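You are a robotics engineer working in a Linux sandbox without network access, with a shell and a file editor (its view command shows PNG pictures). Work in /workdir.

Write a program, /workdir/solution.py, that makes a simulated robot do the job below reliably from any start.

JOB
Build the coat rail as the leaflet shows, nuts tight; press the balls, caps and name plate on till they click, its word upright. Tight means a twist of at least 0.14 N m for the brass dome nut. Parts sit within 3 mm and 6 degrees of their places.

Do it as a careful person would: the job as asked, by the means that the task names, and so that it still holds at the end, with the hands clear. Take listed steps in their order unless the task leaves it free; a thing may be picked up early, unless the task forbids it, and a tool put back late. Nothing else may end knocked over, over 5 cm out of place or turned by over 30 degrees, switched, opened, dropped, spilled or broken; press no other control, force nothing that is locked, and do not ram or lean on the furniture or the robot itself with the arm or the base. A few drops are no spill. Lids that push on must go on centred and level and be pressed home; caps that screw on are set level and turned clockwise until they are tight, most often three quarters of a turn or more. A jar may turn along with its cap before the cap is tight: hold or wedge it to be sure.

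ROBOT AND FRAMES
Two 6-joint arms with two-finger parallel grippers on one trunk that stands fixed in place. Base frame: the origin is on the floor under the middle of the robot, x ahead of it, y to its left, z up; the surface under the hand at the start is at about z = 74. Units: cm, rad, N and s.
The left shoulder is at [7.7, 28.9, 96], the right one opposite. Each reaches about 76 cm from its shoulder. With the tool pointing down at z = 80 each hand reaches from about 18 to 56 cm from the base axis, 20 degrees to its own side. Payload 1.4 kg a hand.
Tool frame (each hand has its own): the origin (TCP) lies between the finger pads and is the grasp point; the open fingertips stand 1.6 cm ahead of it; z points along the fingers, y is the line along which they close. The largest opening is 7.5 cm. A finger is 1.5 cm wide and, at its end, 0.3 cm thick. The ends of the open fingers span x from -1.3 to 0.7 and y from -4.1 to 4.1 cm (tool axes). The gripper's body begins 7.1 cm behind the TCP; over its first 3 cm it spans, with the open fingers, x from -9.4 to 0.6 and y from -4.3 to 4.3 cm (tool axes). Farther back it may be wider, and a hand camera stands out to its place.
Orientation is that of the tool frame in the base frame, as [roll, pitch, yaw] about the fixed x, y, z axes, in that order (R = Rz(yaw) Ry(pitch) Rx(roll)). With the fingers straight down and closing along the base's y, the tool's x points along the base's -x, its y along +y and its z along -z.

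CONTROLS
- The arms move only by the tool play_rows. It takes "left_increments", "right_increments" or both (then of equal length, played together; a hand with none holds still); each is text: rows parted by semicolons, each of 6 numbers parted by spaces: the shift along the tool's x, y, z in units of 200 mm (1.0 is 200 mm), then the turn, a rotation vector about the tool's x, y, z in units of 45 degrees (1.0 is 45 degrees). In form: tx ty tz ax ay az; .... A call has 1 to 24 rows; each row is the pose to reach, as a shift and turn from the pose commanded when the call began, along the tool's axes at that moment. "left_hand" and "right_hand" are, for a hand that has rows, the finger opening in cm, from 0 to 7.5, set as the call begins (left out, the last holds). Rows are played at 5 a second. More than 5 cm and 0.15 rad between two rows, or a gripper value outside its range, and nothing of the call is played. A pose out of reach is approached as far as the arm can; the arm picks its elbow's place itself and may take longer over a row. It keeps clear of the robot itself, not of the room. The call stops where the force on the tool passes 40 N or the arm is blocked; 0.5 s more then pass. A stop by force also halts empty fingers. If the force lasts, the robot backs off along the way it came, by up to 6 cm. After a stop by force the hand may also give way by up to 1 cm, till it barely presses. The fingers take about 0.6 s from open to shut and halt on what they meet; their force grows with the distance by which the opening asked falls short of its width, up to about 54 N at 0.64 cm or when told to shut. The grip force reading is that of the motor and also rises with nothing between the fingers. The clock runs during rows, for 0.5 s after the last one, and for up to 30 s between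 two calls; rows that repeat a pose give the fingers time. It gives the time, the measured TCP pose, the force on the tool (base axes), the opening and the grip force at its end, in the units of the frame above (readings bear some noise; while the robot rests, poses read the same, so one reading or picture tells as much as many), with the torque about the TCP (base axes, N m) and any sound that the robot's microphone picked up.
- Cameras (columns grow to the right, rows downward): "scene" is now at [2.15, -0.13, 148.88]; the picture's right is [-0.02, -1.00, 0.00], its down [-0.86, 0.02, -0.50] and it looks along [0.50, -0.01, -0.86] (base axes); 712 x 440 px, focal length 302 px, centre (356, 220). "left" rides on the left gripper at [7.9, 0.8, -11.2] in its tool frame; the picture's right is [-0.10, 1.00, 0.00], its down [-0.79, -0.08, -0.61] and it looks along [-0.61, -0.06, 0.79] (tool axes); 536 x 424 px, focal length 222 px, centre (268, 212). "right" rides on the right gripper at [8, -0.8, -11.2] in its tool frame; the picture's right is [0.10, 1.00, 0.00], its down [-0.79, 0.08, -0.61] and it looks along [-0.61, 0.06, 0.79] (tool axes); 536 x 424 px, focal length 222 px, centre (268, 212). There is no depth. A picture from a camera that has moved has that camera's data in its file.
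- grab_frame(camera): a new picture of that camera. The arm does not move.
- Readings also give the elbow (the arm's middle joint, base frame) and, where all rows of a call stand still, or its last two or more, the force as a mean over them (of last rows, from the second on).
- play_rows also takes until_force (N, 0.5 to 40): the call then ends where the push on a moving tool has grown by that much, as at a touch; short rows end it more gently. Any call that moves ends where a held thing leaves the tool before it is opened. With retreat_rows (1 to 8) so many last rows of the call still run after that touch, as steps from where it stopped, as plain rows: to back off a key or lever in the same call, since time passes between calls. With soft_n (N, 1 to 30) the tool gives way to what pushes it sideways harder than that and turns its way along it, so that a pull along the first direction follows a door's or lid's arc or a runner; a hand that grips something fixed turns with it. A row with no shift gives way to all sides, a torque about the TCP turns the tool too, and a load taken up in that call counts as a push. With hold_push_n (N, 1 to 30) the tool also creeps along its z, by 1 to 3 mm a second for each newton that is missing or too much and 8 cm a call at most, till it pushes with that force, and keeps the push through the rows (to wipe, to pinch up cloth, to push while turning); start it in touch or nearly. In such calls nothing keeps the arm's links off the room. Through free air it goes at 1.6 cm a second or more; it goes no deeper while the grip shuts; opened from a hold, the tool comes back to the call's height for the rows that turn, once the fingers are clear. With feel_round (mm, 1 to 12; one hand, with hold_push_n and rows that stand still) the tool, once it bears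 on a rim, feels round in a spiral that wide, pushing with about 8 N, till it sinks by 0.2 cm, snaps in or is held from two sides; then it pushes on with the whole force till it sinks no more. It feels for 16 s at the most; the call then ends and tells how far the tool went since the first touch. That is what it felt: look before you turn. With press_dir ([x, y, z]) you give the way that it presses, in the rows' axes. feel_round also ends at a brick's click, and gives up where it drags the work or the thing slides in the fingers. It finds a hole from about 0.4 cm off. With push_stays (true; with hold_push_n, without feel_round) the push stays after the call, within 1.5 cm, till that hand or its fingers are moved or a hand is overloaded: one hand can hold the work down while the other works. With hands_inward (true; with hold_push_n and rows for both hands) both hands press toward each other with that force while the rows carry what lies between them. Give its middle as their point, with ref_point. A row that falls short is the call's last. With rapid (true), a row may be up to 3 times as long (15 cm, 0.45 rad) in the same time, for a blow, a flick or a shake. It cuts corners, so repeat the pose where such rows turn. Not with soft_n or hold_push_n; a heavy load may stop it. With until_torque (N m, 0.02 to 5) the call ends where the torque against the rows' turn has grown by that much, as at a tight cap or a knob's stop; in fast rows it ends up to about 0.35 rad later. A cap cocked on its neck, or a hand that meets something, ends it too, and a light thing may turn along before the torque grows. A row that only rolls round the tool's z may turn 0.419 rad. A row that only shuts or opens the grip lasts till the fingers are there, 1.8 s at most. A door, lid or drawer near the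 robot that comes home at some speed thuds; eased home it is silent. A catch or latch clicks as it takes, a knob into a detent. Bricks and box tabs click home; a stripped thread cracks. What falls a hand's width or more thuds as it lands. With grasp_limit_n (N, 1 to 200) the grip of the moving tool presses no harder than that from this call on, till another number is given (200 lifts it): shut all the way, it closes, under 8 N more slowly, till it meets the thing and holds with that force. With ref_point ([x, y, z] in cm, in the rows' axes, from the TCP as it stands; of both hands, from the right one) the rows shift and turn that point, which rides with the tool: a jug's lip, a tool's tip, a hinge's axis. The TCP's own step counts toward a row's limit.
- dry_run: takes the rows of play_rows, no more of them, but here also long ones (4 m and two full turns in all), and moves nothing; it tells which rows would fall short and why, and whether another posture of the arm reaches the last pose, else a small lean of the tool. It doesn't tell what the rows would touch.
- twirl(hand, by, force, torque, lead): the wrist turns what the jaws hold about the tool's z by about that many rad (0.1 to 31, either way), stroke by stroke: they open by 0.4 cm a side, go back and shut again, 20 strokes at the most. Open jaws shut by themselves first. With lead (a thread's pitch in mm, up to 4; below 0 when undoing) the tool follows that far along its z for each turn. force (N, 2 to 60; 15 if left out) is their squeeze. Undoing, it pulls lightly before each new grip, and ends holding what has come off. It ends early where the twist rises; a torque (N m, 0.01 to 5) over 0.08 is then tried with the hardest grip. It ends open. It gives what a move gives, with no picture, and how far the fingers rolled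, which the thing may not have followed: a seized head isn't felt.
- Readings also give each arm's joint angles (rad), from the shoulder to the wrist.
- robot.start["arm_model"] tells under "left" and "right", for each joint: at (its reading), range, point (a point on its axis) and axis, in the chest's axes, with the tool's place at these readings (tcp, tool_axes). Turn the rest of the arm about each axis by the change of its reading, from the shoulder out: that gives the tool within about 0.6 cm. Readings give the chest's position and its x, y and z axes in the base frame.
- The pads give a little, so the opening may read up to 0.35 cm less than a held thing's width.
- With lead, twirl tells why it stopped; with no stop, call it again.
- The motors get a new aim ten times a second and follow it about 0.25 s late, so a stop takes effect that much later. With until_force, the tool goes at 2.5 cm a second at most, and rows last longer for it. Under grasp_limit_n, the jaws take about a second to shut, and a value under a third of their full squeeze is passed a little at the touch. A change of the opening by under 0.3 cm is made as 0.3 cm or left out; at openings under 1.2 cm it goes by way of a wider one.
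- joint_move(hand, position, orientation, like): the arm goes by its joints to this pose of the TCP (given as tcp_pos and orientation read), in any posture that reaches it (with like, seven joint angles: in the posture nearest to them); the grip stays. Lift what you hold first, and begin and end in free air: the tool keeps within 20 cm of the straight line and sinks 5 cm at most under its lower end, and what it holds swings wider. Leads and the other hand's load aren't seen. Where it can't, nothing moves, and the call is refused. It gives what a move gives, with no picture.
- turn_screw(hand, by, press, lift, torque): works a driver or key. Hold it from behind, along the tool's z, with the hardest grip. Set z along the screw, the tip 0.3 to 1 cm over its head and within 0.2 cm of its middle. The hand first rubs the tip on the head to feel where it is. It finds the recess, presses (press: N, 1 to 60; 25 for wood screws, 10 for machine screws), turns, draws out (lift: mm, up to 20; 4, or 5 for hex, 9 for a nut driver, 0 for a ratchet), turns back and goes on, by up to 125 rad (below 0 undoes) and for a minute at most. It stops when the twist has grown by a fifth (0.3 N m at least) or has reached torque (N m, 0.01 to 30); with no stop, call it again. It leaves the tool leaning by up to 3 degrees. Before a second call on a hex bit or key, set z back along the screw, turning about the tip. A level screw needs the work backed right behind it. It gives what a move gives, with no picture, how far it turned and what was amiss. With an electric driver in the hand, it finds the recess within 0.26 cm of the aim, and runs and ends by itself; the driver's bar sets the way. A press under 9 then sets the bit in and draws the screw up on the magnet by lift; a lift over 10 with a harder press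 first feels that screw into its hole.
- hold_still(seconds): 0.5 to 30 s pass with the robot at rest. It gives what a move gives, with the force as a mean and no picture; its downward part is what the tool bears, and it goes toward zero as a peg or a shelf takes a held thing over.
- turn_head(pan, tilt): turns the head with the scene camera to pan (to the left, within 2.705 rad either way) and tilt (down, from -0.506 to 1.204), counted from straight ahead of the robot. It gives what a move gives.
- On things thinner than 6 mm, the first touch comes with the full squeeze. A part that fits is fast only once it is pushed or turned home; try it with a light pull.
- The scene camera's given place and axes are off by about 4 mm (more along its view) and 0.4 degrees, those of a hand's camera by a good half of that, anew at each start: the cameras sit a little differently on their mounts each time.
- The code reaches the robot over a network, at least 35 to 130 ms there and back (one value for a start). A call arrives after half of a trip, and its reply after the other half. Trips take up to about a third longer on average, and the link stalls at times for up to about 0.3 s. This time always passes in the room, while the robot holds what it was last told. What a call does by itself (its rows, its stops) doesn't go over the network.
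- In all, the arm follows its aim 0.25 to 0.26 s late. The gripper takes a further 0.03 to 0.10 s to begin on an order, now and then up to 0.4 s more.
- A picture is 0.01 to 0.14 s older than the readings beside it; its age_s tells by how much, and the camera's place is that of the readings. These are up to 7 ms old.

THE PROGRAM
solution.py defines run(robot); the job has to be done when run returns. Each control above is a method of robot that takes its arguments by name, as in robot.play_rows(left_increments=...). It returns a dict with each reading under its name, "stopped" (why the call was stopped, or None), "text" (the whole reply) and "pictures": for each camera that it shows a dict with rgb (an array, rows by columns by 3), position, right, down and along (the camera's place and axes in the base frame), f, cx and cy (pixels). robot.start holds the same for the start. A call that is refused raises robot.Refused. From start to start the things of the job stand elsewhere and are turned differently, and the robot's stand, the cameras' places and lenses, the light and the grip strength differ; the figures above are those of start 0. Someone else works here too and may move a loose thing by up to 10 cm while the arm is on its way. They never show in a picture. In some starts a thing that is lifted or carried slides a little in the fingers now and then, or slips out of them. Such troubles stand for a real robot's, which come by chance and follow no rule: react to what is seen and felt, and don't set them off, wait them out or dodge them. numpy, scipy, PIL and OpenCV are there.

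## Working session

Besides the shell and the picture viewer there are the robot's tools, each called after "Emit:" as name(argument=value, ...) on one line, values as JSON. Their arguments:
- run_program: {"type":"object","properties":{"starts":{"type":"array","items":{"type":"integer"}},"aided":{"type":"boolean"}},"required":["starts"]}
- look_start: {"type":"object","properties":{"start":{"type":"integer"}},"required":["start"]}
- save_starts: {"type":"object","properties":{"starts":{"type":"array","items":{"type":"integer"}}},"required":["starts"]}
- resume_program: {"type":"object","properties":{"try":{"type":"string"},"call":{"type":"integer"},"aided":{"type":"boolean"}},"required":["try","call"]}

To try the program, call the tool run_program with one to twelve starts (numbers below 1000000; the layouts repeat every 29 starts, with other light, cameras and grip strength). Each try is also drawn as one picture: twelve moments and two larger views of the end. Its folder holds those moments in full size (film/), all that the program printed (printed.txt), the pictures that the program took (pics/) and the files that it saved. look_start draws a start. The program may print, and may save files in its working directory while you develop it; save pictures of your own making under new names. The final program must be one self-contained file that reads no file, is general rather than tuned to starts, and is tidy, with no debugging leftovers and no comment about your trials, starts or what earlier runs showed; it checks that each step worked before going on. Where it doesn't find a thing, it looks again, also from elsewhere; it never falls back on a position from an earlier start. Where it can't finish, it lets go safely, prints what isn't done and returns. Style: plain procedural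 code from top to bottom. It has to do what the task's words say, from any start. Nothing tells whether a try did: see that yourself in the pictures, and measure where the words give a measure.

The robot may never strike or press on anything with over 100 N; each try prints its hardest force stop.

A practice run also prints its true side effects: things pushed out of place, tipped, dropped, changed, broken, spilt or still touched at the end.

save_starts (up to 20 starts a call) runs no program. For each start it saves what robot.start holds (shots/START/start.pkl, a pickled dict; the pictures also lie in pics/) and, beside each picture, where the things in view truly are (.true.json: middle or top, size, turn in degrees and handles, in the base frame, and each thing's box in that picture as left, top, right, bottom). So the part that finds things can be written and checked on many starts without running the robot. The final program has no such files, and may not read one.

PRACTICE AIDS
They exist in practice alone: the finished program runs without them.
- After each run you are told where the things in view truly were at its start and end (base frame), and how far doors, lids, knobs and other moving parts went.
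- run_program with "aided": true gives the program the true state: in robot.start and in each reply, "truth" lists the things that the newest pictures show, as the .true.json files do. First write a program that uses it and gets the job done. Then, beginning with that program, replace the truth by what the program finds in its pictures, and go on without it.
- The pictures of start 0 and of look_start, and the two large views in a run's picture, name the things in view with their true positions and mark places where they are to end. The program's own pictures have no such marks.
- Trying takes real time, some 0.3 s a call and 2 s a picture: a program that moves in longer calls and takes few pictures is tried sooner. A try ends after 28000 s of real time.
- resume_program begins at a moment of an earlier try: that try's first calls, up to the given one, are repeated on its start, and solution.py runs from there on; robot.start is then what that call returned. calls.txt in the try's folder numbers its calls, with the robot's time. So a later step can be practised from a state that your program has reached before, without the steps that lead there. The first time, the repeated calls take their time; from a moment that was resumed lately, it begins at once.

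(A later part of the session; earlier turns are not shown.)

```bash
cd /workdir/dev; cat m90_plan.py
```

```text
# ------------------------------------------------------------------- grips

# In the tool frame: where the pads meet a part, the fingers' corners, and spheres
# at the gripper's body and camera, which are the first to touch a floor.
PAD = np.array([-0.1, 0, 1.05])
TIPS = np.array([[0.7, 0, 1.6], [-0.9, 0, 1.6], [-1.3, 0, 1.2]])
BULK = np.array([[-9.4, 4.3, -5.5, 0.5], [-9.4, -4.3, -5.5, 0.5], [8.4, 0, -11.6, 2.4]])
# The turns about its own axis that leave a part as it is, clockwise.
TURNS = {"plate": pose(axes=rot(2, [0, np.pi])), "hook": pose()[None], "name": pose()[None],
         **{kind: pose(axes=rot(2, -np.radians(np.arange(0, 360, 10)))) for kind in ROUND}}


def tip_height(t):
    return apply(t, TIPS)[..., 2].min(-1)


def level_grip(t, floor):
    """Whether the fingers close level and the rest of the hand stays above a floor."""
    return ((apply(t, BULK[:, :3])[..., 2] - BULK[:, 3]).min(-1) > floor) & (np.abs(t[..., 2, 1]) < 0.2)


def grips_on(kind, contact, width, yaws, pitches, low=0.2, cost=0.0, final=True, slant=0.0, depth=0.0):
    """Grips round a point of a part, with the fingers at least low above whatever side it rests on."""
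    yaw, pitch = (np.radians(angles).ravel() for angles in np.meshgrid(yaws, pitches))
    t = pose(contact, rot(1, slant) @ pointing(yaw, pitch)) @ pose([0, 0, depth] - PAD)
    for rest in RESTS[kind]:
        lying = resting(kind, rest, np.zeros(3)) @ t
        rise = np.maximum(low - tip_height(lying), 0)
        t = shifted(t, np.outer(rise * level_grip(lying, -rise), rest[2]))
    grips = np.recarray(len(t), [("pose", float, (4, 4)), ("width", float), ("cost", float), ("final", bool)])
    grips.pose, grips.width, grips.cost = t, width, cost + 0.5 * np.minimum(np.abs(pitch - 0.2), 1)
    grips.final = final & level_grip(t, 0)
    return grips


def all_grips():
    steep, all_round, sideways = np.arange(-30, 51, 10), np.arange(-170, 181, 10), np.r_[-140:-39:10, 60:141:10]
    collar = np.concatenate([
        grips_on("hook", HOOK_TIP + rise * UP, 1.2, np.arange(0, 360, step), pitches, 0.1, cost, False, depth=depth)
        for pitches, step, rise, depth, cost in ((np.arange(-30, 31, 10), 22.5, -0.2, 0, 1), ([40, 50, 60], 22.5, 0.25, 0.25, 1),
                                                 ([66, 70], 10, 0.15, 0, 1.5))]).view(np.recarray)
    grips = {
        "plate": [grips_on("plate", [x, 0, 0.2], 3.36, [0], steep, low, abs(x) + cost)
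                  for x in (0, -1, 1) for low, cost in ((-0.25, 0), (-0.03, 2.5))],
        "hook": [grips_on("hook", [-1.9, 0, 0.2], 1.8, [0, 180], steep, -0.03),
                 collar[clearance(collar.pose, hand_balls(1.9), boxes_of(SHAPES["hook"], pose(), 0.9)) > 0.1],
                 grips_on("hook", HOOK_TIP + [0, 0, 0.1], 1.2, [90, 270], sideways, 0.1, 1, False),
                 *(grips_on("hook", HOOK_SPINE[i], 0.95, [90, 270], sideways, 0.1, 2, False, slant) for i, slant in ((6, 0.8), (2, -0.9)))],
        "nut": [grips_on("nut", [0, 0, 0.65], 2.14, [0], all_round)],
        "ball": [grips_on("ball", [0, 0, 0.85], 2.2, [0], all_round, 0.25)],
        "cap": [grips_on("cap", [0, 0, 0.5], 2.05, [0], all_round)],
        "name": [grips_on("name", [0, 0, 0.5], 5.54, [0, 180], all_round),
                 grips_on("name", [0, 0, 0.5], 2.6, [90, 270], steep)]}
    return {kind: np.concatenate(sets).view(np.recarray) for kind, sets in grips.items()}


GRIPS = all_grips()
CRAMPED = 8


def hand_room(tools, opening, boxes, heights=(0.3,), stride=1):
    """How clear the hand is at these heights above tool poses, with a margin round its bulk."""
    balls = hand_balls(opening)[::-stride]
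    balls[:, 3] += 0.5 * ramp(balls[:, 2], -1, -10)
    return np.concatenate([clearance(shifted(tools[i:i + 400, None], np.outer(heights, UP)), balls, boxes, 0.6).min(1)
                           for i in range(0, len(tools), 400)])


def effort(hand, tools, widths, boxes, possible=True, rough=False):
    """How awkward it is to grip at these tool poses: above CRAMPED the fingers may scrape, infinite cannot be done."""
    cost = np.where(np.broadcast_to(possible, tools.shape[:-2]), 0.0, np.inf)
    for height in (0, 2.5):
        which = np.isfinite(cost)
        room = reach_room(hand, shifted(tools[which], height * UP))
        cost[which] += np.where(room > (0.005 if W.held else 0.04), 0.7 * ramp(room, 0.4, 0) + ramp(room, 0.15, 0.04), np.inf)
    for width in np.unique(widths):
        which = np.isfinite(cost) & (widths == width)
        if which.any():
            loose = hand_room(tools[which], width + 1.6, boxes, stride=3 if rough else 1)
            tight = loose if rough else hand_room(tools[which], width + 0.7, boxes, (0.3, 1.2, 2.4))
            scrape = np.where(tight > (0.12 if rough else -0.75), CRAMPED + 40 * (0.12 - tight), np.inf)
            cost[which] += 2 * ramp(loose, 0.25, -0.2) + np.where(tight > 0.12, 0, scrape)
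    return cost


def opening_for(t, width, boxes):
    """How wide to open the fingers round a part at this tool pose."""
    for spare, margin in ((1.5, 0.18), (0.85, 0.05)):
        if hand_room(t[None], width + spare, boxes, (0.3, 1.2, 2.4))[0] > margin:
            return width + spare
    return width + 0.5


def over(floor, tools):
    """Tool poses raised as far as their fingers would reach below a floor, and by how much."""
    rise = np.maximum(floor - tip_height(tools), 0)
    return shifted(tools, rise[..., None] * UP), rise


def free_strokes(cost):
    """For each turn of a hand about a nut, how many steps it can go on clockwise, and the cost of such strokes.

    No steps at all is the last resort: the fingers straddle the hook and have a few degrees of play."""
    ahead = np.array([np.roll(cost, -i, -1) for i in range(19)])
    steps = np.cumprod(ahead < CRAMPED, 0).sum(0) - 1
    wide = np.where(steps > 2, ahead[:4].max(0) + 20 / np.maximum(steps, 1), np.inf)
    straddling = np.where(np.arange(36) == 0, 10 + cost / 4, np.inf)
    return np.where(wide < straddling, steps, 0), np.minimum(wide, straddling)


def seat_effort(hand, kind, seat, grips, boxes):
    """The costs of fitting a part, for each grip and each turn of the part."""
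    tools = over(seat[2, 3], (seat @ TURNS[kind])[None] @ grips.pose[:, None])[0]
    cost = effort(hand, tools, grips.width[:, None], boxes, grips.final[:, None])
    return free_strokes(cost)[1] if kind == "nut" else cost


def put_effort(hand, places, grips, boxes, rough=False):
    """The tool poses and costs of putting a part on the table, and how far it is left to drop."""
    tools, drop = over(TABLE, places[..., None, :, :] @ grips.pose)
    possible = (drop < 0.33) & level_grip(tools, TABLE) if rough else (drop < 1) & level_grip(tools, TABLE - 1)
    return tools, effort(hand, tools, grips.width, boxes, possible, rough) + 3 * drop + 10 * ramp(drop, 0.33, 1), drop


def free_spots(kind, boxes):
    """Well spread places on the table that have room for a part, and how crowded they are."""
    size = np.linalg.norm((np.concatenate(SHAPES[kind]) - MIDDLE[kind])[:, :2], axis=1).max()
    spots = level_grid(pose([44, 0, TABLE]), 21, 66, 1.5).reshape(-1, 3)
    spots = spots[on_table(spots, size + 3) & (outness(spots) < 56)]
    room = clearance(pose(spots + 0.3 * UP), np.zeros((1, 4)), boxes[1:], size + 6) - size
    liking, chosen = room - 0.03 * np.abs(spots[:, 1]) - 0.05 * spots[:, 0] + W.rng.random(len(room)) * W.whim, []
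    liking[room < 1.5] = -np.inf
    while np.isfinite(liking.max()) and len(chosen) < 30:
        chosen.append(liking.argmax())
        spacing = 5 if abs(spots[chosen[-1], 1]) < 15 else 9
        liking[np.linalg.norm(spots - spots[chosen[-1]], axis=1) < spacing] = -np.inf
    return spots[chosen], ramp(room[chosen], 6, 1)


def staging(part, to_seat, boxes):
    """Ways of putting a part down to take it anew, till it is in a grip that suits its seat.

    Returns the poses on the table, the cost from each on, and the cost from each hand and grip on."""
    kind, grips = part.kind, GRIPS[part.kind]
    overturned = part.pose[2, 2] < 0.4
    rests = np.array(RESTS[kind] if overturned else RESTS[kind][:1])
    leans = np.array([0, 0.22, -0.22] if overturned and kind not in ("plate", "hook") else [0])
    axes = rot(2, np.radians(np.arange(0, 360, 30))) @ rot(1, leans)[:, None] @ rests[:, None, None]
    spots, crowding = free_spots(kind, boxes)
    places = resting(kind, axes, spots[:, None, None, None])
    # The axes are hand, spot, rest, lean, yaw and grip.
    put, drop = map(np.array, zip(*[put_effort(hand, places, grips, boxes, True)[1:] for hand in SIDE]))
    take = np.where(drop < 0.06, put + grips.cost, np.inf)[:, :, :, :1]
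    to_put = np.full(to_seat.shape, np.inf)
    for _ in range(4):
        onward = np.where(rests[:, 2:, 2] > 0.9, np.minimum(to_seat, to_put)[:, None], to_put[:, None])
        rest_of_way = (take + onward[:, None, :, None, None]).min((0, 5))
        if kind in ROUND:
            standing = np.abs(rests[:, 2, 2]) > 0.9
            rest_of_way[:, standing] = rest_of_way[:, standing].min(-1, keepdims=True)
        rest_of_way = rest_of_way + 2.5 + crowding[:, None, None, None] + 3 * np.abs(leans)[:, None]
        to_put = (put + rest_of_way[..., None]).min((1, 2, 3, 4))
    return places.reshape(-1, 4, 4), rest_of_way.ravel(), to_put


def stands_level(part):
    """Whether a part is upright on something flat, and so fit to go straight to its seat."""
    middle = middle_of(part)
    return (part.pose[2, 2] > 0.993 and abs(part.pose[2, 3] - floor_under(part.kind, middle)) < 0.45
            and (part.kind == "plate" or not within(middle, W.rack, np.add(RACK, 0.8))))


def is_on(part, seat):
    """Whether a part lies on its seat, though maybe not yet fast."""
    off = inverse(seat) @ part.pose
    turned = abs(wrap(yaw_of(off) * len(TURNS[part.kind]))) / len(TURNS[part.kind])
    height = 0.45 if part.kind in ("plate", "hook") else 0.9
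    return np.hypot(*off[:2, 3]) < 0.6 and abs(off[2, 3]) < height and off[2, 2] > 0.985 and turned < 0.15


def settled(part):
    """A part's pose, raised out of its floor if it was measured a little too low."""
    lowest = apply(part.pose, np.concatenate(SHAPES[part.kind]))[:, 2].min()
    return shifted(part.pose, np.clip(floor_under(part.kind, middle_of(part)) - lowest, 0, 0.3) * UP)


def take_effort(part, hands, boxes):
    """The tool poses and costs of taking a part, for each hand, each turn of the part and each grip."""
    kind, grips, lying = part.kind, GRIPS[part.kind], settled(part)
    tools = (lying @ TURNS[kind])[:, None] @ grips.pose
    boxes = boxes + (boxes_of(SHAPES[kind], lying, 0.9) if kind == "hook" else [])
    cost = np.array([effort(hand, tools, grips.width, boxes, level_grip(tools, TABLE) & (hand in hands)) for hand in SIDE])
    return tools, cost + grips.cost + 4 * np.abs(tools[..., 2, 1])


def in_the_way(part):
    """The loose parts that lie on a part, or else those that keep the fingers from it."""
    others = [one for one in without(W.parts, part) if np.linalg.norm(middle_of(one) - middle_of(part)) < 25]
    if part.kind in ("plate", "name"):
        riders = [one for one in others if one.kind in ROUND and middle_of(one)[2] > middle_of(part)[2] + 0.2
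                  and within(middle_of(one), part.pose, SHAPES[part.kind][0].max(0)[:2] + 0.85)]
        if riders:
            return riders
    now = take_effort(part, SIDE, obstacles(part))[1].min()
    if now < CRAMPED:
        return []
    tools, free = take_effort(part, SIDE, fixed_boxes())
    _, turned, grip = np.unravel_index(free.argmin(), free.shape)
    return [one for one in others if free.min() + 4 < now and hand_room(
        tools[turned, grip][None], GRIPS[part.kind].width[grip] + 0.7, part_boxes([one]), (0.3, 1.2, 2.4))[0] < 0.12]


def plan(part, seat, hands):
    """The best way to take a part with one of these hands; with no seat it is only to be put aside.

    The plan's places are None if the part can go straight to its seat."""
    kind, grips, boxes = part.kind, GRIPS[part.kind], obstacles(part)
    tools, take = take_effort(part, hands, boxes)
    take += W.rng.random(take.shape) * W.whim
    if not np.isfinite(take).any():
        return None
    to_seat, total = np.zeros((2, len(grips))), np.full(take.shape, np.inf)
    if seat is not None:
        to_seat = np.array([seat_effort(hand, kind, seat, grips, boxes).min(1) for hand in SIDE])
        total = take + to_seat[:, None] if stands_level(part) or is_on(part, seat) else total
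    places = onward = None
    if not total.min() < take.min() + to_seat.min() + 2.5:
        *ways, to_put = staging(part, to_seat, boxes)
        if (take + to_put[:, None]).min() < total.min():
            total, (places, onward) = take + to_put[:, None], ways
    if not np.isfinite(total.min()):
        return None
    hand, turned, grip = np.unravel_index(total.argmin(), total.shape)
    return SimpleNamespace(hand=list(SIDE)[hand], pose=part.pose @ TURNS[kind][turned], grip=grips[grip:grip + 1].copy(),
                           opening=opening_for(tools[turned, grip], grips.width[grip], boxes),
                           places=places, onward=onward, cost=total.min())


# ----------------------------------------- sweeping in what cannot be gripped

def grippable(part):
    """Whether a hand can get at a part, once its loose neighbours are out of the way."""
    poses = [part.pose] + ([tilted(part.kind, middle_of(part), UP)] if part.kind in ROUND else [])
    return any(take_effort(SimpleNamespace(kind=part.kind, pose=t), SIDE, fixed_boxes())[1].min() < CRAMPED + 4 for t in poses)


def sweeps(part, boxes):
    """Straight shifts that bring a part nearer to open table within easy reach, round what is in the way; the best first."""
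    size = 1.1 if part.kind in ROUND else 2.2
    grid = level_grid(pose(middle_of(part) * [1, 1, 0] + (TABLE + 0.3) * UP), 40, 40, 1)
    room = clearance(pose(grid), np.zeros((1, 4)), boxes[1:], 8) - size
    toll = 2 * ramp(room, 2, 0) + 8 * ramp(room, 0.2, -0.6) + 4 * ramp(outness(grid), 67, 74) + 99 * ~on_table(grid, size + 1)
    way = np.where((room > 3) & (outness(grid) < 58) & on_table(grid, 6), 0, 1e4)
    for _ in range(80):
        way = np.minimum(way, ndimage.grey_erosion(way, structure=-np.hypot(*np.mgrid[-1:2, -1:2])) + toll)
    shifts = (rot(2, np.radians(np.arange(0, 360, 15))) @ [1, 0, 0] * np.array([2, 4, 6, 8])[:, None, None]).reshape(-1, 3)
    gain = way[40, 40] - ndimage.map_coordinates(way, 40 + shifts[:, :2].T, order=1) - 0.5 * np.linalg.norm(shifts, axis=1)
    along = shifted(part.pose, shifts[:, None] * np.linspace(0, 1, 9)[:, None])
    free = clearance(along, part_balls(part.kind, pose()), boxes[1:])
    gain[free.min(1) < min(free[0, 0], 0) - 0.1] = 0
    gain[outness(middle_of(part) + shifts) > max(outness(middle_of(part)), 69)] = 0
    return shifts[np.argsort(-gain)[:(gain > 0).sum()]]


def sweep_pose(hand, part, shift, boxes, by_top):
    """The pose from which the shut fingers best push a part, or draw it by its top; None if there is none."""
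    middle, ahead, n = middle_of(part), unit(shift), 800
    low, top = np.sort(apply(settled(part), np.concatenate(SHAPES[part.kind]))[:, 2])[[0, -1]]
    outward = np.arctan2(*(middle - arm_base(hand))[1::-1])
    axes = pointing(outward + W.rng.uniform(-0.5, 0.5, n), W.rng.uniform(0, 1.3, n)) @ rot(2, W.rng.uniform(-1.9, 1.9, n))
    if by_top:
        tips = TIPS @ np.swapaxes(axes, 1, 2)
        t = pose(middle * [1, 1, 0] + (top - 0.2) * UP - tips[np.arange(n), tips[..., 2].argmin(1)], axes)
        cost = axes[:, 2, 2]
    else:
        t, height = pose(middle, axes) @ pose(-PAD), W.rng.uniform(0.25, np.clip(top - low - 0.5, 0.25, 1.5), n)
        tries = shifted(t[:, None], (low + height - tip_height(t))[:, None, None] * UP - np.arange(1, 6.5, 0.3)[:, None] * ahead)
        behind = clearance(tries, hand_balls(0), part_boxes([part])) > 0.3
        t = tries[np.arange(n), behind.argmax(1)]
        cost = np.where(behind.any(1), 0.6 * height - np.abs(axes[..., 1] @ ahead), np.inf)
    paths = shifted(t[:, None], np.r_[[2 * UP], np.outer(np.linspace(0, 1, 5), shift + 0.5 * ahead)])
    reach = reach_room(hand, paths).min(1)
    cost += np.where(reach > 0.02, ramp(reach, 0.3, 0), np.inf)
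    return next((t[i] for i in np.argsort(cost)[:np.isfinite(cost).sum()] if hand_room(paths[i], 0, boxes, (0.4,)).min() > 0.3), None)


def best_sweep(part):
    """The hand, its first pose, the shift and the downward push that bring a part in best; None if nothing does."""
    boxes = obstacles(part)
    shifts = sweeps(part, boxes)[:30]
    for push in (0, 6) if part.kind in ("plate", "name") else (0,):
        for shift in shifts:
            for hand in sorted(SIDE, key=lambda one: one != nearest_hand(middle_of(part))):
                start = sweep_pose(hand, part, shift, boxes, push > 0)
                if start is not None:
                    return hand, start, shift, push
    return None
```

```bash
cd /workdir/dev; cat m91_handle.py
```

```text
# ------------------------------------------------- taking and putting down

def nearest_hand(point):
    return min(SIDE, key=lambda hand: np.linalg.norm(point - arm_base(hand)))


def measure_neighbours(views, part):
    """Measures the small parts near one, and notes those that the head has missed."""
    view = max(views, key=lambda one: unit(one.pose[:3, 3] - middle_of(part))[2])
    taken = 1 - paint(view, [lathe([(6, -1), (6, 1)])], pose(middle_of(part)))
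    if material(part) not in ("red", "green", "blue"):
        taken |= paint(view, SHAPES[part.kind], part.pose, 2)
    known = [one for one in without(W.parts, part) if np.linalg.norm(middle_of(one) - middle_of(part)) < 8]
    for one in known:
        if one.kind in ROUND:
            t, quality = locate(views, one)
            one.pose = t if np.median(quality) > 0.2 else one.pose
        taken |= paint(view, SHAPES[one.kind], one.pose, 2) * (material(one) not in ("red", "green", "blue"))
    for kind in ("nut", "ball"):
        for one in find_all(view, kind, None, taken)[:2]:
            one.pose, quality = locate(views, one)
            note("   neighbour", kind, middle_of(one), one.score, quality)
            if np.sort(quality)[1] > 0.3 and all(np.linalg.norm(middle_of(one) - middle_of(old)) > 1.3 for old in W.parts):
                W.parts.append(one)


def examine(part, hand):
    """Measures a part and its near neighbours with a hand's camera.  It counts as a mirage unless that works."""
    D.tag = "examine"
    W.mirages.append(part)
    views = look_round(hand, middle_of(part), 3)
    t, quality = locate(views, part)
    note("examine", hand, material(part), middle_of(part), "->", apply(t, MIDDLE[part.kind]), "tilt %.0f yaw %.0f" % (np.degrees(np.arccos(min(t[2, 2], 1))), np.degrees(yaw_of(t))), quality); truth(t, part.kind)
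    if np.median(quality) < {"name": 0.5, "plate": 0.15, "hook": 0.15}.get(part.kind, 0.23):
        raise Trouble("a %s is not where it was seen" % part.kind)
    part.pose, part.hand = t, hand
    W.mirages.pop()
    measure_neighbours(views, part)


def confirm(view, kind, colour, seat, spot):
    """Examines what a picture shows of a kind about a spot, till one proves to be such a part.  Returns that."""
    for _ in range(4):
        found = [part for part in find_parts(view) if (part.kind, part.colour) == (kind, colour)
                 and (spot is None or (part.score > 0.45 and np.linalg.norm(middle_of(part) - spot) < 20))]
        if not found:
            break
        part = min(found, key=lambda one: 80 * ramp(one.score, 0.6, 0.4)
                   + np.linalg.norm(middle_of(one) - seat) * (1 + 3 * W.whim * W.rng.random()))
        W.parts = [one for one in W.parts if one.kind != kind or np.linalg.norm(middle_of(one) - middle_of(part)) > 1]
        W.parts.append(part)
        near = np.linalg.norm((middle_of(part) - arm_base(nearest_hand(seat)))[:2]) < 58
        try:
            examine(part, nearest_hand(seat if near else middle_of(part)))
            return part
        except Trouble as trouble:
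            note("MIRAGE", trouble)
            W.parts = without(W.parts, part)
    return None


def find_loose(kind, colour, seat):
    """Finds and measures a loose part: from the head, or else from above the table, first where one was lost."""
    view = look_from_head()
    W.parts = find_parts(view)
    part = confirm(view, kind, colour, seat, None)
    spots = level_grid(W.table @ pose([-13, -4, 0]), 20, 63, 18).reshape(-1, 3)
    for spot in sorted(spots, key=lambda one: np.linalg.norm(one - W.lost)):
        if part is None:
            D.tag = "sweep"
            try:
                view = look_round(nearest_hand(spot), spot + 2 * UP, 1, True)[0]
            except Trouble:
                continue
            part = confirm(view, kind, colour, seat, spot)
    if part is None:
        W.mirages = []
        raise Trouble("no loose %s is to be seen" % kind)
    return part


def as_seen(view, models, t):
    """A known pose as one more picture shows it: the first joint's backlash shifts it sideways."""
    across = rot(2, view.q[0])
    t, quality = fit([view], models, t, [0.04, 0.15, 0.04, 1e-4, 1e-4, 0.003], (5, 3, 2.5), across, 0)
    return t, quality[0]


def holds():
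    """Whether the part that was taken is still between the fingers."""
    return W.held is not None and gap(W.held.hand) > W.held.gap - 0.3


def look_at_held():
    """Takes a picture and measures how the held part sits in the fingers."""
    part = W.held
    view = prepare(grab(part.hand))
    across = rot(2, yaw_of(view.tool @ pose(axes=rot(2, np.pi / 2))) + np.pi / 2)
    spread = [0.06, 0.04, 0.2, 0.01, 0.015 if part.kind in ROUND else 0.04, 1e-4 if part.kind in ROUND else 0.015]
    t, quality = fit([view], outline(part), view.tool @ part.taken, spread, (7, 4, 2.5), across, 0)
    note("   held", across.T @ (t - view.tool @ part.taken)[:3, 3], across.T @ turn_of(t[:3, :3] @ (view.tool @ part.taken)[:3, :3].T), quality, gap(part.hand))
    if not holds() or (quality[0] < 0.12 and part.kind not in ROUND):
        raise Trouble("the %s has slipped" % part.kind)
    part.in_hand = inverse(view.tool) @ t
    view.free &= 1 - paint(view, SHAPES[part.kind], t, 3)
    return view


def lift(hand, by, opening=None):
    """Moves a hand straight up, as far as it reaches."""
    path = line(aimed(hand), shifted(aimed(hand), by * UP), 0.9)
    path = path[np.cumprod(joint_room(motors_for(hand, path)) > 0) > 0]
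    return len(path) > 0 and play(hand, path, opening, free=False)


def let_go(hand):
    """Opens the fingers and lifts them off the held part, which stays where it is."""
    part, W.held = W.held, None
    part.pose = tool(hand) @ part.in_hand
    opening = opening_for(tool(hand), part.grip.width[0], obstacles())
    W.parts.append(part)
    play(hand, [tool(hand)], free=False)
    play(hand, [aimed(hand)], opening, free=False)
    lift(hand, 3)


def grasp(part, way):
    """Closes the fingers on a part."""
    hand, grip, width = way.hand, way.grip.pose[0], way.grip.width[0]
    travel(hand, shifted(way.pose @ grip, 2.3 * UP), way.opening)
    D.tag = "over"
    t, quality = as_seen(prepare(grab(hand)), outline(part), way.pose)
    note("   over", (t - way.pose)[:3, 3], quality)
    if quality < 0.05:
        raise Trouble("a %s has moved" % part.kind)
    target = t @ grip
    before = force(hand)
    if not play(hand, line(aimed(hand), shifted(target, 0.3 * UP), 0.7)) or force(hand)[2] > max(before[2], 0) + 9:
        raise Trouble("the fingers met something")
    play(hand, [target])
    settle(hand, target, 0.1, PAD, 3)
    note("   down", apply(tool(hand), PAD) - apply(target, PAD), force(hand) - before)
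    play(hand, [aimed(hand)] * 2, 0, free=False)
    note("   shut", gap(hand), width)
    if not -0.6 < gap(hand) - width < 0.3:
        play(hand, [aimed(hand)], max(way.opening, gap(hand) + 0.5), free=False)
        raise Trouble("the fingers missed a %s" % part.kind)
    # The fingers draw the part to the middle between them.
    held = inverse(t) @ tool(hand)
    part.taken = part.in_hand = inverse(held @ pose([0, (inverse(held) @ grip)[1, 3], 0]))
    part.hand, part.gap, part.grip = hand, gap(hand), way.grip
    W.held, W.parts = part, without(W.parts, part)


def is_fast():
    """Whether the held part resists a light pull; if not, it is left a little higher."""
    hand = W.held.hand
    start = tool(hand)
    play(hand, [start], free=False)
    for _ in range(2):
        lift(hand, 0.8)
        note("   pull", (tool(hand) - start)[:3, 3], force(hand))
        if force(hand)[2] < -4.5:
            play(hand, [start], free=False)
            return True
    return False


def lift_off():
    """Lifts the held part, unless it hangs on the rail, which lies loose in its jig."""
    hand = W.held.hand
    if within(tool(hand)[:3, 3], W.rail, JIG) and (W.snapped or is_fast()):
        let_go(hand)
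        raise Trouble("a %s is stuck on the rail" % W.parts[-1].kind)
    lift(hand, 3)


def take_up():
    """Lifts the held part and looks how it hangs."""
    lift_off()
    D.tag = "lifted"
    look_at_held()
    W.held.grip.pose = inverse(W.held.in_hand)


def height_over(place):
    return (tool(W.held.hand) @ W.held.in_hand)[2, 3] - place[2, 3]


def lower(place, least, push):
    """Lowers the held part step by step till it meets this force, or is sent to that height over a place.

    Returns its height there, freed of what the arm gives under the force."""
    hand = W.held.hand
    start, free = aimed(hand), [force(hand)[2]]
    for down in np.arange(0.2, height_over(place) - least + 0.1, 0.2):
        if force(hand)[2] > np.clip(np.median(free), 0, 1) + push:
            break
        free.append(force(hand)[2])
        play(hand, [shifted(start, -down * UP)], free=False)
        note("   lower", down, (tool(hand) @ W.held.in_hand - place)[:3, 3], force(hand))
    return height_over(place) + 0.025 * max(force(hand)[2] - 5, 0)


def put_down(places, onward):
    """Puts the held part on the table in the best of these poses."""
    part, hand = W.held, W.held.hand
    tools, cost, drop = put_effort(hand, places, part.grip, obstacles())
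    best = np.argmin(cost[:, 0] + onward)
    if not np.isfinite(cost[best, 0] + onward[best]):
        raise Trouble("there is no room to put a %s down" % part.kind)
    target = tools[best, 0]
    note("   put", places[best, :3, 3], "tilt %.0f" % np.degrees(np.arccos(min(places[best, 2, 2], 1))), cost[best, 0], onward[best], drop[best, 0])
    travel(hand, shifted(target, 2 * UP))
    before = force(hand)
    play(hand, line(aimed(hand), shifted(target, 0.4 * UP), 0.7))
    lower(target @ part.in_hand, -0.4, 4)
    note("   landed", (tool(hand) - target)[:3, 3], force(hand) - before)
    if not holds():
        raise Trouble("the %s has slipped" % part.kind)
    let_go(hand)
    part.pose = places[best]


def sweep(part, hand, start, shift, push):
    """Shifts a part on the table with the shut fingers."""
    note("SWEEP", hand, part.kind, middle_of(part), shift, push, desc(start), start[:3, 1], tip_height(start))
    travel(hand, shifted(start, 2 * UP), 0)
    play(hand, line(aimed(hand), start, 0.6), free=not push)
    play(hand, [pushing(hand, start, -push * UP)], free=False)
    note("   at", (tool(hand) - start)[:3, 3], force(hand))
    play(hand, line(aimed(hand), shifted(aimed(hand), shift + 0.5 * unit(shift)), 0.4), free=False, until_force=20)
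    note("   to", (tool(hand) - start)[:3, 3], force(hand))
    part.pose = shifted(part.pose, shift)
    lift(hand, 3 + push / 4)


def fetch(part):
    """Sweeps a part in till it can be gripped.  Returns it as it then lies."""
    for _ in range(12):
        way = None if grippable(part) else best_sweep(part)
        if way is None:
            break
        sweep(part, *way)
        W.lost = middle_of(part)
        part = find_loose(part.kind, part.colour, W.lost)
    return part


def relay(part, way):
    """Takes a part and puts it down as a plan has it."""
    grasp(part, way)
    take_up()
    put_down(way.places, way.onward)


def plan_or_askew(part, seat, hands):
    """A plan for a part; a round one that lies too awkwardly is taken as if it stood, to be put aside."""
    way = plan(part, seat, hands)
    if way is None and part.kind in ROUND:
        part.pose = tilted(part.kind, middle_of(part), UP)
        way = plan(part, None, hands)
    return way


def approach(part, seat):
    """A plan for taking a part, made after the hand that is to take it has measured it."""
    way = plan_or_askew(part, seat, SIDE)
    if way is not None and way.hand != part.hand:
        examine(part, way.hand)
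        way = plan_or_askew(part, seat, [way.hand])
    if way is None:
        raise Trouble("a %s cannot be gripped" % part.kind)
    note("plan", way.hand, "direct" if way.places is None else "staged", way.cost, way.opening, desc(way.pose @ way.grip.pose[0]), way.grip.width)
    return way


def make_ready(part, seat):
    """Frees a part, and puts it down and takes it anew till it can go straight to its seat.  Returns that last plan."""
    for _ in range(9):
        blockers = in_the_way(part)
        moved = blockers[W.rng.integers(len(blockers))] if blockers else part
        if blockers:
            note("ASIDE", material(moved), middle_of(moved))
            examine(moved, part.hand)
        way = approach(moved, None if blockers else seat)
        if way.places is None:
            return way
        relay(moved, way)
        way = plan(part, seat, SIDE)
        examine(part, way.hand if way else part.hand)
    raise Trouble("a %s cannot be turned upright" % part.kind)
```

```bash
cd /workdir/dev; cat m92_seat.py m93_run.py
```

```text
# ---------------------------------------------------------------- the seats

# Where on its station each kind of part sits (x, z), how far it goes down over its stud,
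# pin or clip, and the height below which it is surely over them.
SEATS = {"plate": (0.5, 0, 1.5, 0.45), "hook": (STUD_X, 0.4, 1.1, 0.27), "nut": (STUD_X, 0.83, 0.67, 0.67),
         "ball": (0, 0, 0.75, 0.4), "cap": (SCREW_X, 0, 0.5, 0.17), "name": (SCREW_X, 0, 0.4, 0.16)}


def fitted(kind, index):
    return next((part for part in W.fitted if (part.kind, part.index) == (kind, index)), None)


def on_rail(kind, index):
    """A seat's pose in the rail's frame."""
    if kind == "ball":
        return fitted("hook", index).on_rail @ pose(HOOK_TIP)
    return pose([SEATS[kind][0], {"cap": SCREWS, "name": [0]}.get(kind, STATIONS)[index], SEATS[kind][1]])


def landmarks(y, span):
    """The bare steel and the plates, nuts and caps near a place along the rail."""
    steel = []
    for piece in STEEL:
        at, level = piece.mean(0), 0
        for part in W.fitted:
            if part.kind != "ball" and abs(part.on_rail[1, 3] - at[1]) < 1:
                level = max(level, {"plate": 0.4, "hook": 0.83}.get(part.kind, 9))
        if abs(at[1] - y) < span and piece[:, 2].max() > level + 0.2:
            steel.append(np.c_[piece[:, :2], np.maximum(piece[:, 2], level), piece[:, 2] > level])
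    parts = [(material(part), [apply(on_rail(part.kind, part.index), SHAPES[part.kind][0])]) for part in W.fitted
             if part.kind in ("plate", "nut", "cap") and abs(part.on_rail[1, 3] - y) < span]
    return parts + ([("steel", steel)] if steel else [])


def look_at_rail(hand, local):
    """Pictures of a place on the rail, freed of the first joint's backlash, and the rail's pose in them."""
    for _ in range(3):
        views = look_round(hand, apply(W.rail @ local, 0.7 * UP), 3)
        t, quality = fit(views, landmarks(local[1, 3], 13), W.rail, [0.25, 0.25, 0.15, 0.002, 0.002, 0.003], (7, 4, 3, 2.5))
        note("   rail", (inverse(W.rail) @ t)[:3, 3], yaw_of(t) - yaw_of(W.rail), quality, np.array([v.swivel for v in views]) * 1e3)
        if np.median(quality) > 0.1:
            for view in views:
                view.pose = pose(arm_base(hand), rot(2, view.swivel)) @ shifted(view.pose, -arm_base(hand))
            return views, t
    raise Trouble("the rail cannot be made out")


def find_seat(hand, kind, index):
    """Measures a seat.  Returns what marks it, the pose of that, and the seat's pose on it."""
    local = on_rail(kind, index)
    D.tag = "side"
    views, frame = look_at_rail(hand, local)
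    if kind != "ball":
        return landmarks(local[1, 3], 13), frame, local
    neck = [("hook", SHAPES["hook"][1:])]
    frame = fit(views, neck, frame @ fitted("hook", index).on_rail, [0.1, 0.1, 0.1, 0.01, 0.01, 0.03], (4, 2.5), slack=5e-4)[0]
    end = [("hook", [np.c_[piece, piece[:, 2] > low]]) for piece, low in ((SHAPES["hook"][-1], 5.5), (HOOK_PIN, 6.1))]
    tip, quality = fit(views, end, frame, [0.06, 0.06, 0.06, 1e-4, 1e-4, 1e-4], (3, 2.5), slack=5e-4)
    note("   tip", apply(inverse(W.rail), apply(frame, HOOK_TIP)), (tip - frame)[:3, 3], quality)
    return neck, frame, inverse(frame) @ pose(apply(tip, HOOK_TIP))


def hover(index, models, frame, local):
    """Brings the held part down to just over its seat by sight.  Returns the seat as the hand sees it."""
    part, hand, kind = W.held, W.held.hand, W.held.kind
    cost = seat_effort(hand, kind, shifted(W.rail @ on_rail(kind, index), 0.2 * UP), part.grip, obstacles())[0]
    if not np.isfinite(cost.min()):
        raise Trouble("the %s is not held fit for its seat" % kind)
    local = local @ TURNS[kind][cost.argmin()]
    ends = {"plate": [(-1.2, 0), (1.2, 0)], "hook": [(-2.4, 0), (0, 0)], "name": [(0, -1.2), (0, 1.2)]}
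    points = np.pad(ends.get(kind, [(0, 0)]), ((0, 0), (0, 1)))
    seat, least = frame @ local, SEATS[kind][2] + 0.35
    above = shifted(seat, (least + 1.5) * UP) @ inverse(part.in_hand)
    travel(hand, true_pose(hand, raised(hand, above, 2.2)))
    play(hand, line(aimed(hand), above, 0.6))
    D.tag = "hover"
    for tries, rise in enumerate([1, 0.6, 0.3, 0] + [0.8, 0.5, 0.25, 0] * 2):
        play(hand, [shifted(seat, (least + rise) * UP) @ inverse(part.in_hand)])
        seen, quality = as_seen(look_at_held(), models, frame)
        seat = seen @ local
        miss = apply(tool(hand) @ part.in_hand, points) - apply(seat, points)
        note("   hover", miss.ravel(), (seen - frame)[:3, 3], quality, desc(tool(hand)))
        if rise == 0 and np.linalg.norm(miss[:, :2], axis=1).max() < 0.08 + 0.01 * tries:
            break
    return seat


def status(what, seat):
    hand = W.held.hand
    note("   " + what, (tool(hand) @ W.held.in_hand - seat)[:3, 3], "F", force(hand), "T", np.array(W.reply[hand + "_torque"]), "gap", gap(hand))
    D.rows.append((what, D.calls, hand, W.held.kind, W.aim[hand], read_pose(hand), force(hand), W.reply[hand + "_torque"]))


def about(t, centre, angles):
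    """A pose turned clockwise about an upright axis."""
    return pose(centre, rot(2, -np.asarray(angles))) @ shifted(t, -centre)


def work_down(seat):
    """Lowers the held part; where it bears too early, taps round with it till it sinks on.

    Returns whether it got down over its stud, pin or clip."""
    hand, kind = W.held.hand, W.held.kind
    start, inward = aimed(hand), np.arctan2(*(arm_base(hand) - seat[:3, 3])[1::-1])
    heights, bias = [], np.zeros(3)
    for tap in range(16):
        if tap:
            wanted = rot(2, inward + 2.4 * (tap - 1)) @ [0.11 * np.sqrt(tap), 0, 0]
            twist = 0 if kind in ROUND else 0.035 * np.sin(1.7 * (tap - 1))
            touch = shifted(about(start, seat[:3, 3], twist), wanted + bias + (aimed(hand) - start)[2, 3] * UP)
            play(hand, [shifted(aimed(hand), 0.9 * UP), *shifted(touch, np.outer([0.9, 0.45], UP))], free=False)
            bias += 0.5 * (wanted - (tool(hand) @ W.held.in_hand - seat)[:3, 3]) * [1, 1, 0]
        heights.append(lower(seat, -0.6, 4))
        status("tap %d %.2f" % (tap, heights[-1]), seat)
        if not holds():
            raise Trouble("the %s has slipped" % kind)
        if W.snapped or heights[-1] < SEATS[kind][3] or (kind == "cap" and heights[-1] < np.median(heights[:-1] or 0) - 0.2):
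            return True
    return False


def catch_clip(seat):
    """Sets the name plate down tilted, draws it till a corner of its hollow catches the clip, and lays it flat.

    Returns whether it sank over the clip."""
    hand, grip = W.held.hand, inverse(W.held.in_hand)
    corners = np.array([(-1, 1, 0), (1, 1, 0), (-1, -1, 0), (1, -1, 0)])
    tilted_over = seat @ pose(0.35 * corners + 0.8 * UP, turn(corners[:, [1, 0, 2]] * [-0.04, 0.12, 0])) @ grip
    cost = effort(hand, shifted(tilted_over, -0.4 * UP), W.held.grip.width, obstacles())
    for i in np.argsort(cost)[:max((cost < cost.min() + 4).sum(), 1)]:
        inward = -seat[:3, :3] @ corners[i]
        play(hand, [shifted(aimed(hand), 0.9 * UP), shifted(tilted_over[i], 0.3 * UP), tilted_over[i]])
        play(hand, [tilted_over[i]])
        height, start = lower(seat, -0.3, 2.5), tool(hand)
        shares = np.minimum(np.arange(8) / 6, 1)
        play(hand, [pushing(hand, shifted(start, 0.45 * k * inward), 3.3 * k * inward - UP) for k in shares], free=False)
        flat = pose((tool(hand) @ W.held.in_hand)[:3, 3] - 0.2 * UP, seat[:3, :3]) @ grip
        play(hand, [pushing(hand, t, 2.2 * inward - 4 * UP) for t in line(tool(hand), flat, 1, 0.04)], free=False)
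        play(hand, [pushing(hand, pose(tool(hand)[:3, 3], flat[:3, :3]), -4 * UP)], free=False)
        status("catch %d %.2f %.2f" % (i, height, height_over(seat)), seat)
        if not holds():
            raise Trouble("the name has slipped")
        if W.snapped or height_over(seat) < height - 0.11:
            return True
    return False


def press_on(seat):
    """Presses a ball, a cap or the name plate home, ever harder.  Returns whether it snapped in."""
    hand = W.held.hand
    if not (catch_clip if W.held.kind == "name" else work_down)(seat):
        return False
    # The wrist gives way across this line, and is led that way to keep the push upright.
    start, stiff = aimed(hand), unit(tool(hand)[:3, :3] @ (HAND + WRIST * UP))
    for _ in range(22):
        if W.snapped or force(hand)[2] > 32 or np.linalg.norm(force(hand)) > 37 or height_over(seat) < -1.2:
            break
        aside = force(hand) * [1, 1, 0]
        if not play(hand, [shifted(aimed(hand), (aside - (aside @ stiff) * stiff) / 30 - 0.25 * UP)], free=False):
            break
        status("push", seat)
    if W.snapped:
        return True
    play(hand, line(aimed(hand), start, 0.7), free=False)
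    let_go(hand)
    raise Trouble("a %s does not snap in" % W.parts[-1].kind)


# How far to either side fingers that straddle a hook can turn.
STRADDLE = 0.115


def turned_from(start, hand):
    """How far a hand is turned clockwise from a pose."""
    return (1 - turn_of(tool(hand)[:3, :3] @ start[:3, :3].T)[2]) % (2 * np.pi) - 1


def screw_on(seat):
    """Starts a nut on its stud and turns it down, stroke by stroke.  Returns whether it got tight."""
    part, hand = W.held, W.held.hand
    turns = pose(seat[:3, 3] + 0.2 * UP, W.rail[:3, :3]) @ TURNS["nut"]
    steps, cost = free_strokes(effort(hand, turns @ inverse(part.in_hand), part.grip.width, obstacles()))
    first = cost.argmin()
    span, ahead = (np.radians(10 * steps[first]), 0) if steps[first] else (2 * STRADDLE, STRADDLE)
    lower(seat, -0.1, 5)
    begun = wrap(yaw_of(turns[first]) + ahead - np.arctan2(-tool(hand)[0, 1], tool(hand)[1, 1]))
    centre = (tool(hand) @ part.in_hand)[:3, 3]
    start, turned, stops = about(tool(hand), centre, -begun), 0, 0
    if begun < 0.3:
        play(hand, [about(aimed(hand), centre, -begun)], free=False)
        begun = 0
    play(hand, about(aimed(hand), centre, np.linspace(0, max(span - begun, 0), int(span / 0.13) + 2)), free=False, until_torque=0.3)
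    status("started %.2f %.2f %.2f" % (span, begun, turned_from(start, hand)), seat)
    if not is_fast():
        return False
    angles = np.linspace(0, span, int(span / 0.26) + 2)
    while turned < 80:
        stroke = about(shifted(start, -min(turned / 63, 0.55) * UP), centre, angles)
        back = stroke[angles < turned_from(start, hand) - 0.05][::-1]
        play(hand, np.r_[[aimed(hand)], back, stroke[:1]], 3.1, free=False, rapid=True)
        opened = turned_from(start, hand)
        if force(hand)[2] < 5:
            # The hand creeps off over many strokes, and is drawn back while it is free.
            W.aim[hand] = shifted(W.aim[hand], 0.3 * (read_pose(hand) - W.aim[hand])[:3, 3])
        if stops:
            play(hand, stroke[:1], 0, free=False)
            slowly = np.arange(0, min(0.65 * span, 0.9), min(0.1 * span, 0.06))
            free = play(hand, about(stroke[0], centre, slowly[1:]), free=False, until_torque=0.2)
        else:
            free = play(hand, np.r_[stroke[[0, 0]], stroke], 0, free=False, rapid=True, until_torque=0.14)
        status("stroke %.1f %.2f %.2f %s" % (turned, opened, turned_from(start, hand), free), seat)
        gained = turned_from(start, hand) - opened
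        turned += max(gained, 0.1)
        if not holds():
            raise Trouble("a nut has come off")
        stops = 0 if free else stops + 1
        if stops >= (3 if turned > 30 else 8) and gained < 0.2:
            return True
    let_go(hand)
    raise Trouble("a nut does not get tight")


def on_seat(kind, index):
    """The part that is seen to lie on a seat, or None."""
    local = on_rail(kind, index)
    part = SimpleNamespace(kind=kind, colour=PLATES[index] if kind == "plate" else None, index=index,
                           hand=nearest_hand(apply(W.rail, local[:3, 3])))
    D.tag = "check"
    for _ in range(3 if W.fast or W.snapped else 1):
        views, frame = look_at_rail(part.hand, local)
        spread = [0.3, 0.3, 0.3, 0.03, 0.03, 1e-4 if kind in ROUND else 0.05]
        part.pose, quality = fit(views, outline(part), frame @ local @ pose(0.2 * UP), spread, (9, 6, 4, 2.5), slack=5e-4)
        part.off = inverse(frame @ local) @ part.pose
        note("check", kind, index, part.off[:3, 3], turn_of(part.off[:3, :3]), quality); truth(part.pose, kind)
        if np.median(quality) > 0.2:
            part.on_rail = local @ part.off
            return part
    W.fast = W.snapped = False
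    return None


def is_home(part):
    """Whether a part that lies on its seat is fast and in its place."""
    in_place = np.abs(part.off[:3, 3]).max() < 0.3 and np.linalg.norm(turn_of(part.off[:3, :3])) < 0.15
    return W.snapped if part.kind in ("ball", "cap", "name") else in_place and (W.fast or part.kind != "nut")


# ------------------------------------------------------------------ the job

FITTING = {"plate": work_down, "hook": work_down, "nut": screw_on, "ball": press_on, "cap": press_on, "name": press_on}
# The leaflet's steps, in their order.
STEPS = [(kind, index) for kind in FITTING for index in range({"cap": 2, "name": 1}.get(kind, 4))]
# What has to be on a station before a kind of part goes on.
NEEDS = {"hook": "plate", "nut": "hook", "ball": "nut"}


def recover():
    """Frees the hand after a mishap; what it still holds goes on the table."""
    hand = W.working
    if hand is None:
        return
    W.lost = tool(hand)[:3, 3]
    if not holds():
        if W.held and gap(hand) > 0.3:
            # Something else is between the fingers, or the part has turned in them.
            lower(pose(TABLE * UP), -2, 4)
            play(hand, [tool(hand)], max(gap(hand) + 0.8, 2), free=False)
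        W.held = None
        lift(hand, 3)
        return
    part = W.held
    spots, crowding = free_spots(part.kind, obstacles())
    rests = rot(2, np.radians(np.arange(0, 360, 15)))[:, None] @ np.array(RESTS[part.kind])
    places = resting(part.kind, rests, spots[:, None, None])
    try:
        lift_off()
        put_down(places.reshape(-1, 4, 4), (crowding[:, None, None] - places[..., 2, 2]).ravel())
    except Trouble as trouble:
        note("TROUBLE in recover", trouble)
        if holds():
            lower(pose(TABLE * UP), -2, 4)
            let_go(hand)
        W.held = None


def gather():
    """Brings in the parts that lie behind the rail, while the hands can still pass over it."""
    for seen in [part for part in W.parts if within(middle_of(part), W.rail @ pose([25, 0, 0]), (20, 22))]:
        try:
            part = confirm(look_from_head(), seen.kind, seen.colour, middle_of(seen), middle_of(seen))
            if part is not None:
                part = fetch(part)
                relay(part, approach(part, None))
        except (Trouble, W.robot.Refused) as trouble:
            note("TROUBLE in gather", trouble)
            recover()


def fit_part(kind, index, part):
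    """Fits a part to its seat: the one that already lies there, or else a loose one."""
    seat = W.rail @ on_rail(kind, index)
    if part is None:
        part = fetch(find_loose(kind, PLATES[index] if kind == "plate" else None, seat[:3, 3]))
    else:
        W.parts = [one for one in find_parts(look_from_head()) if np.linalg.norm(middle_of(one) - middle_of(part)) > 2] + [part]
        if not is_on(part, seat):
            examine(part, part.hand)
    lies_on = is_on(part, seat)
    way = approach(part, seat) if lies_on else make_ready(part, seat)
    marks = find_seat(way.hand, kind, index)
    grasp(part, way)
    W.fast = lies_on and FITTING[kind](shifted(way.pose, (seat - way.pose)[2, 3] * UP))
    for _ in range(3):
        if not W.fast:
            take_up()
            seat = hover(index, *marks)
            checkpoint("hover %s %d" % (kind, index))
            W.fast = FITTING[kind](seat)
    if not W.fast:
        raise Trouble("a %s does not go on" % kind)
    let_go(part.hand)


def do_step(kind, index):
    """Tries a step, each time in a somewhat different way, till its part is fast and seen in its place."""
    W.fast, W.snapped, W.mirages, W.lost = False, False, [], W.rail[:3, 3]
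    for attempt in range(8):
        W.whim = min(0.4 * attempt, 2)
        try:
            part = on_seat(kind, index) if attempt else None
            if part is None or not is_home(part):
                fit_part(kind, index, part)
                part = on_seat(kind, index)
            if part is None or not is_home(part):
                raise Trouble("the %s does not sit in its place" % kind)
            part.pose = W.rail @ part.on_rail
            W.fitted.append(part)
            return
        except (Trouble, W.robot.Refused) as trouble:
            note("TROUBLE", trouble)
            reason = str(trouble)
            recover()
    print("Gave up on %s %d: %s" % (kind, index + 1, reason))


def run_job(robot):
    begin(robot)
    try:
        calibrate()
        checkpoint("calibrated")
        gather()
        for kind, index in STEPS:
            if kind not in NEEDS or fitted(NEEDS[kind], index):
                do_step(kind, index)
                checkpoint("done %s %d" % (kind, index))
    except (Trouble, robot.Refused) as trouble:
        print("Stopped:", trouble)
    for _ in range(3):
        try:
            park()
        except (Trouble, robot.Refused):
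            recover()
    undone = ["%s %d" % (kind, index + 1) for kind, index in STEPS if not fitted(kind, index)]
    print("Not done: " + ", ".join(undone) if undone else "The coat rail is built.")
```

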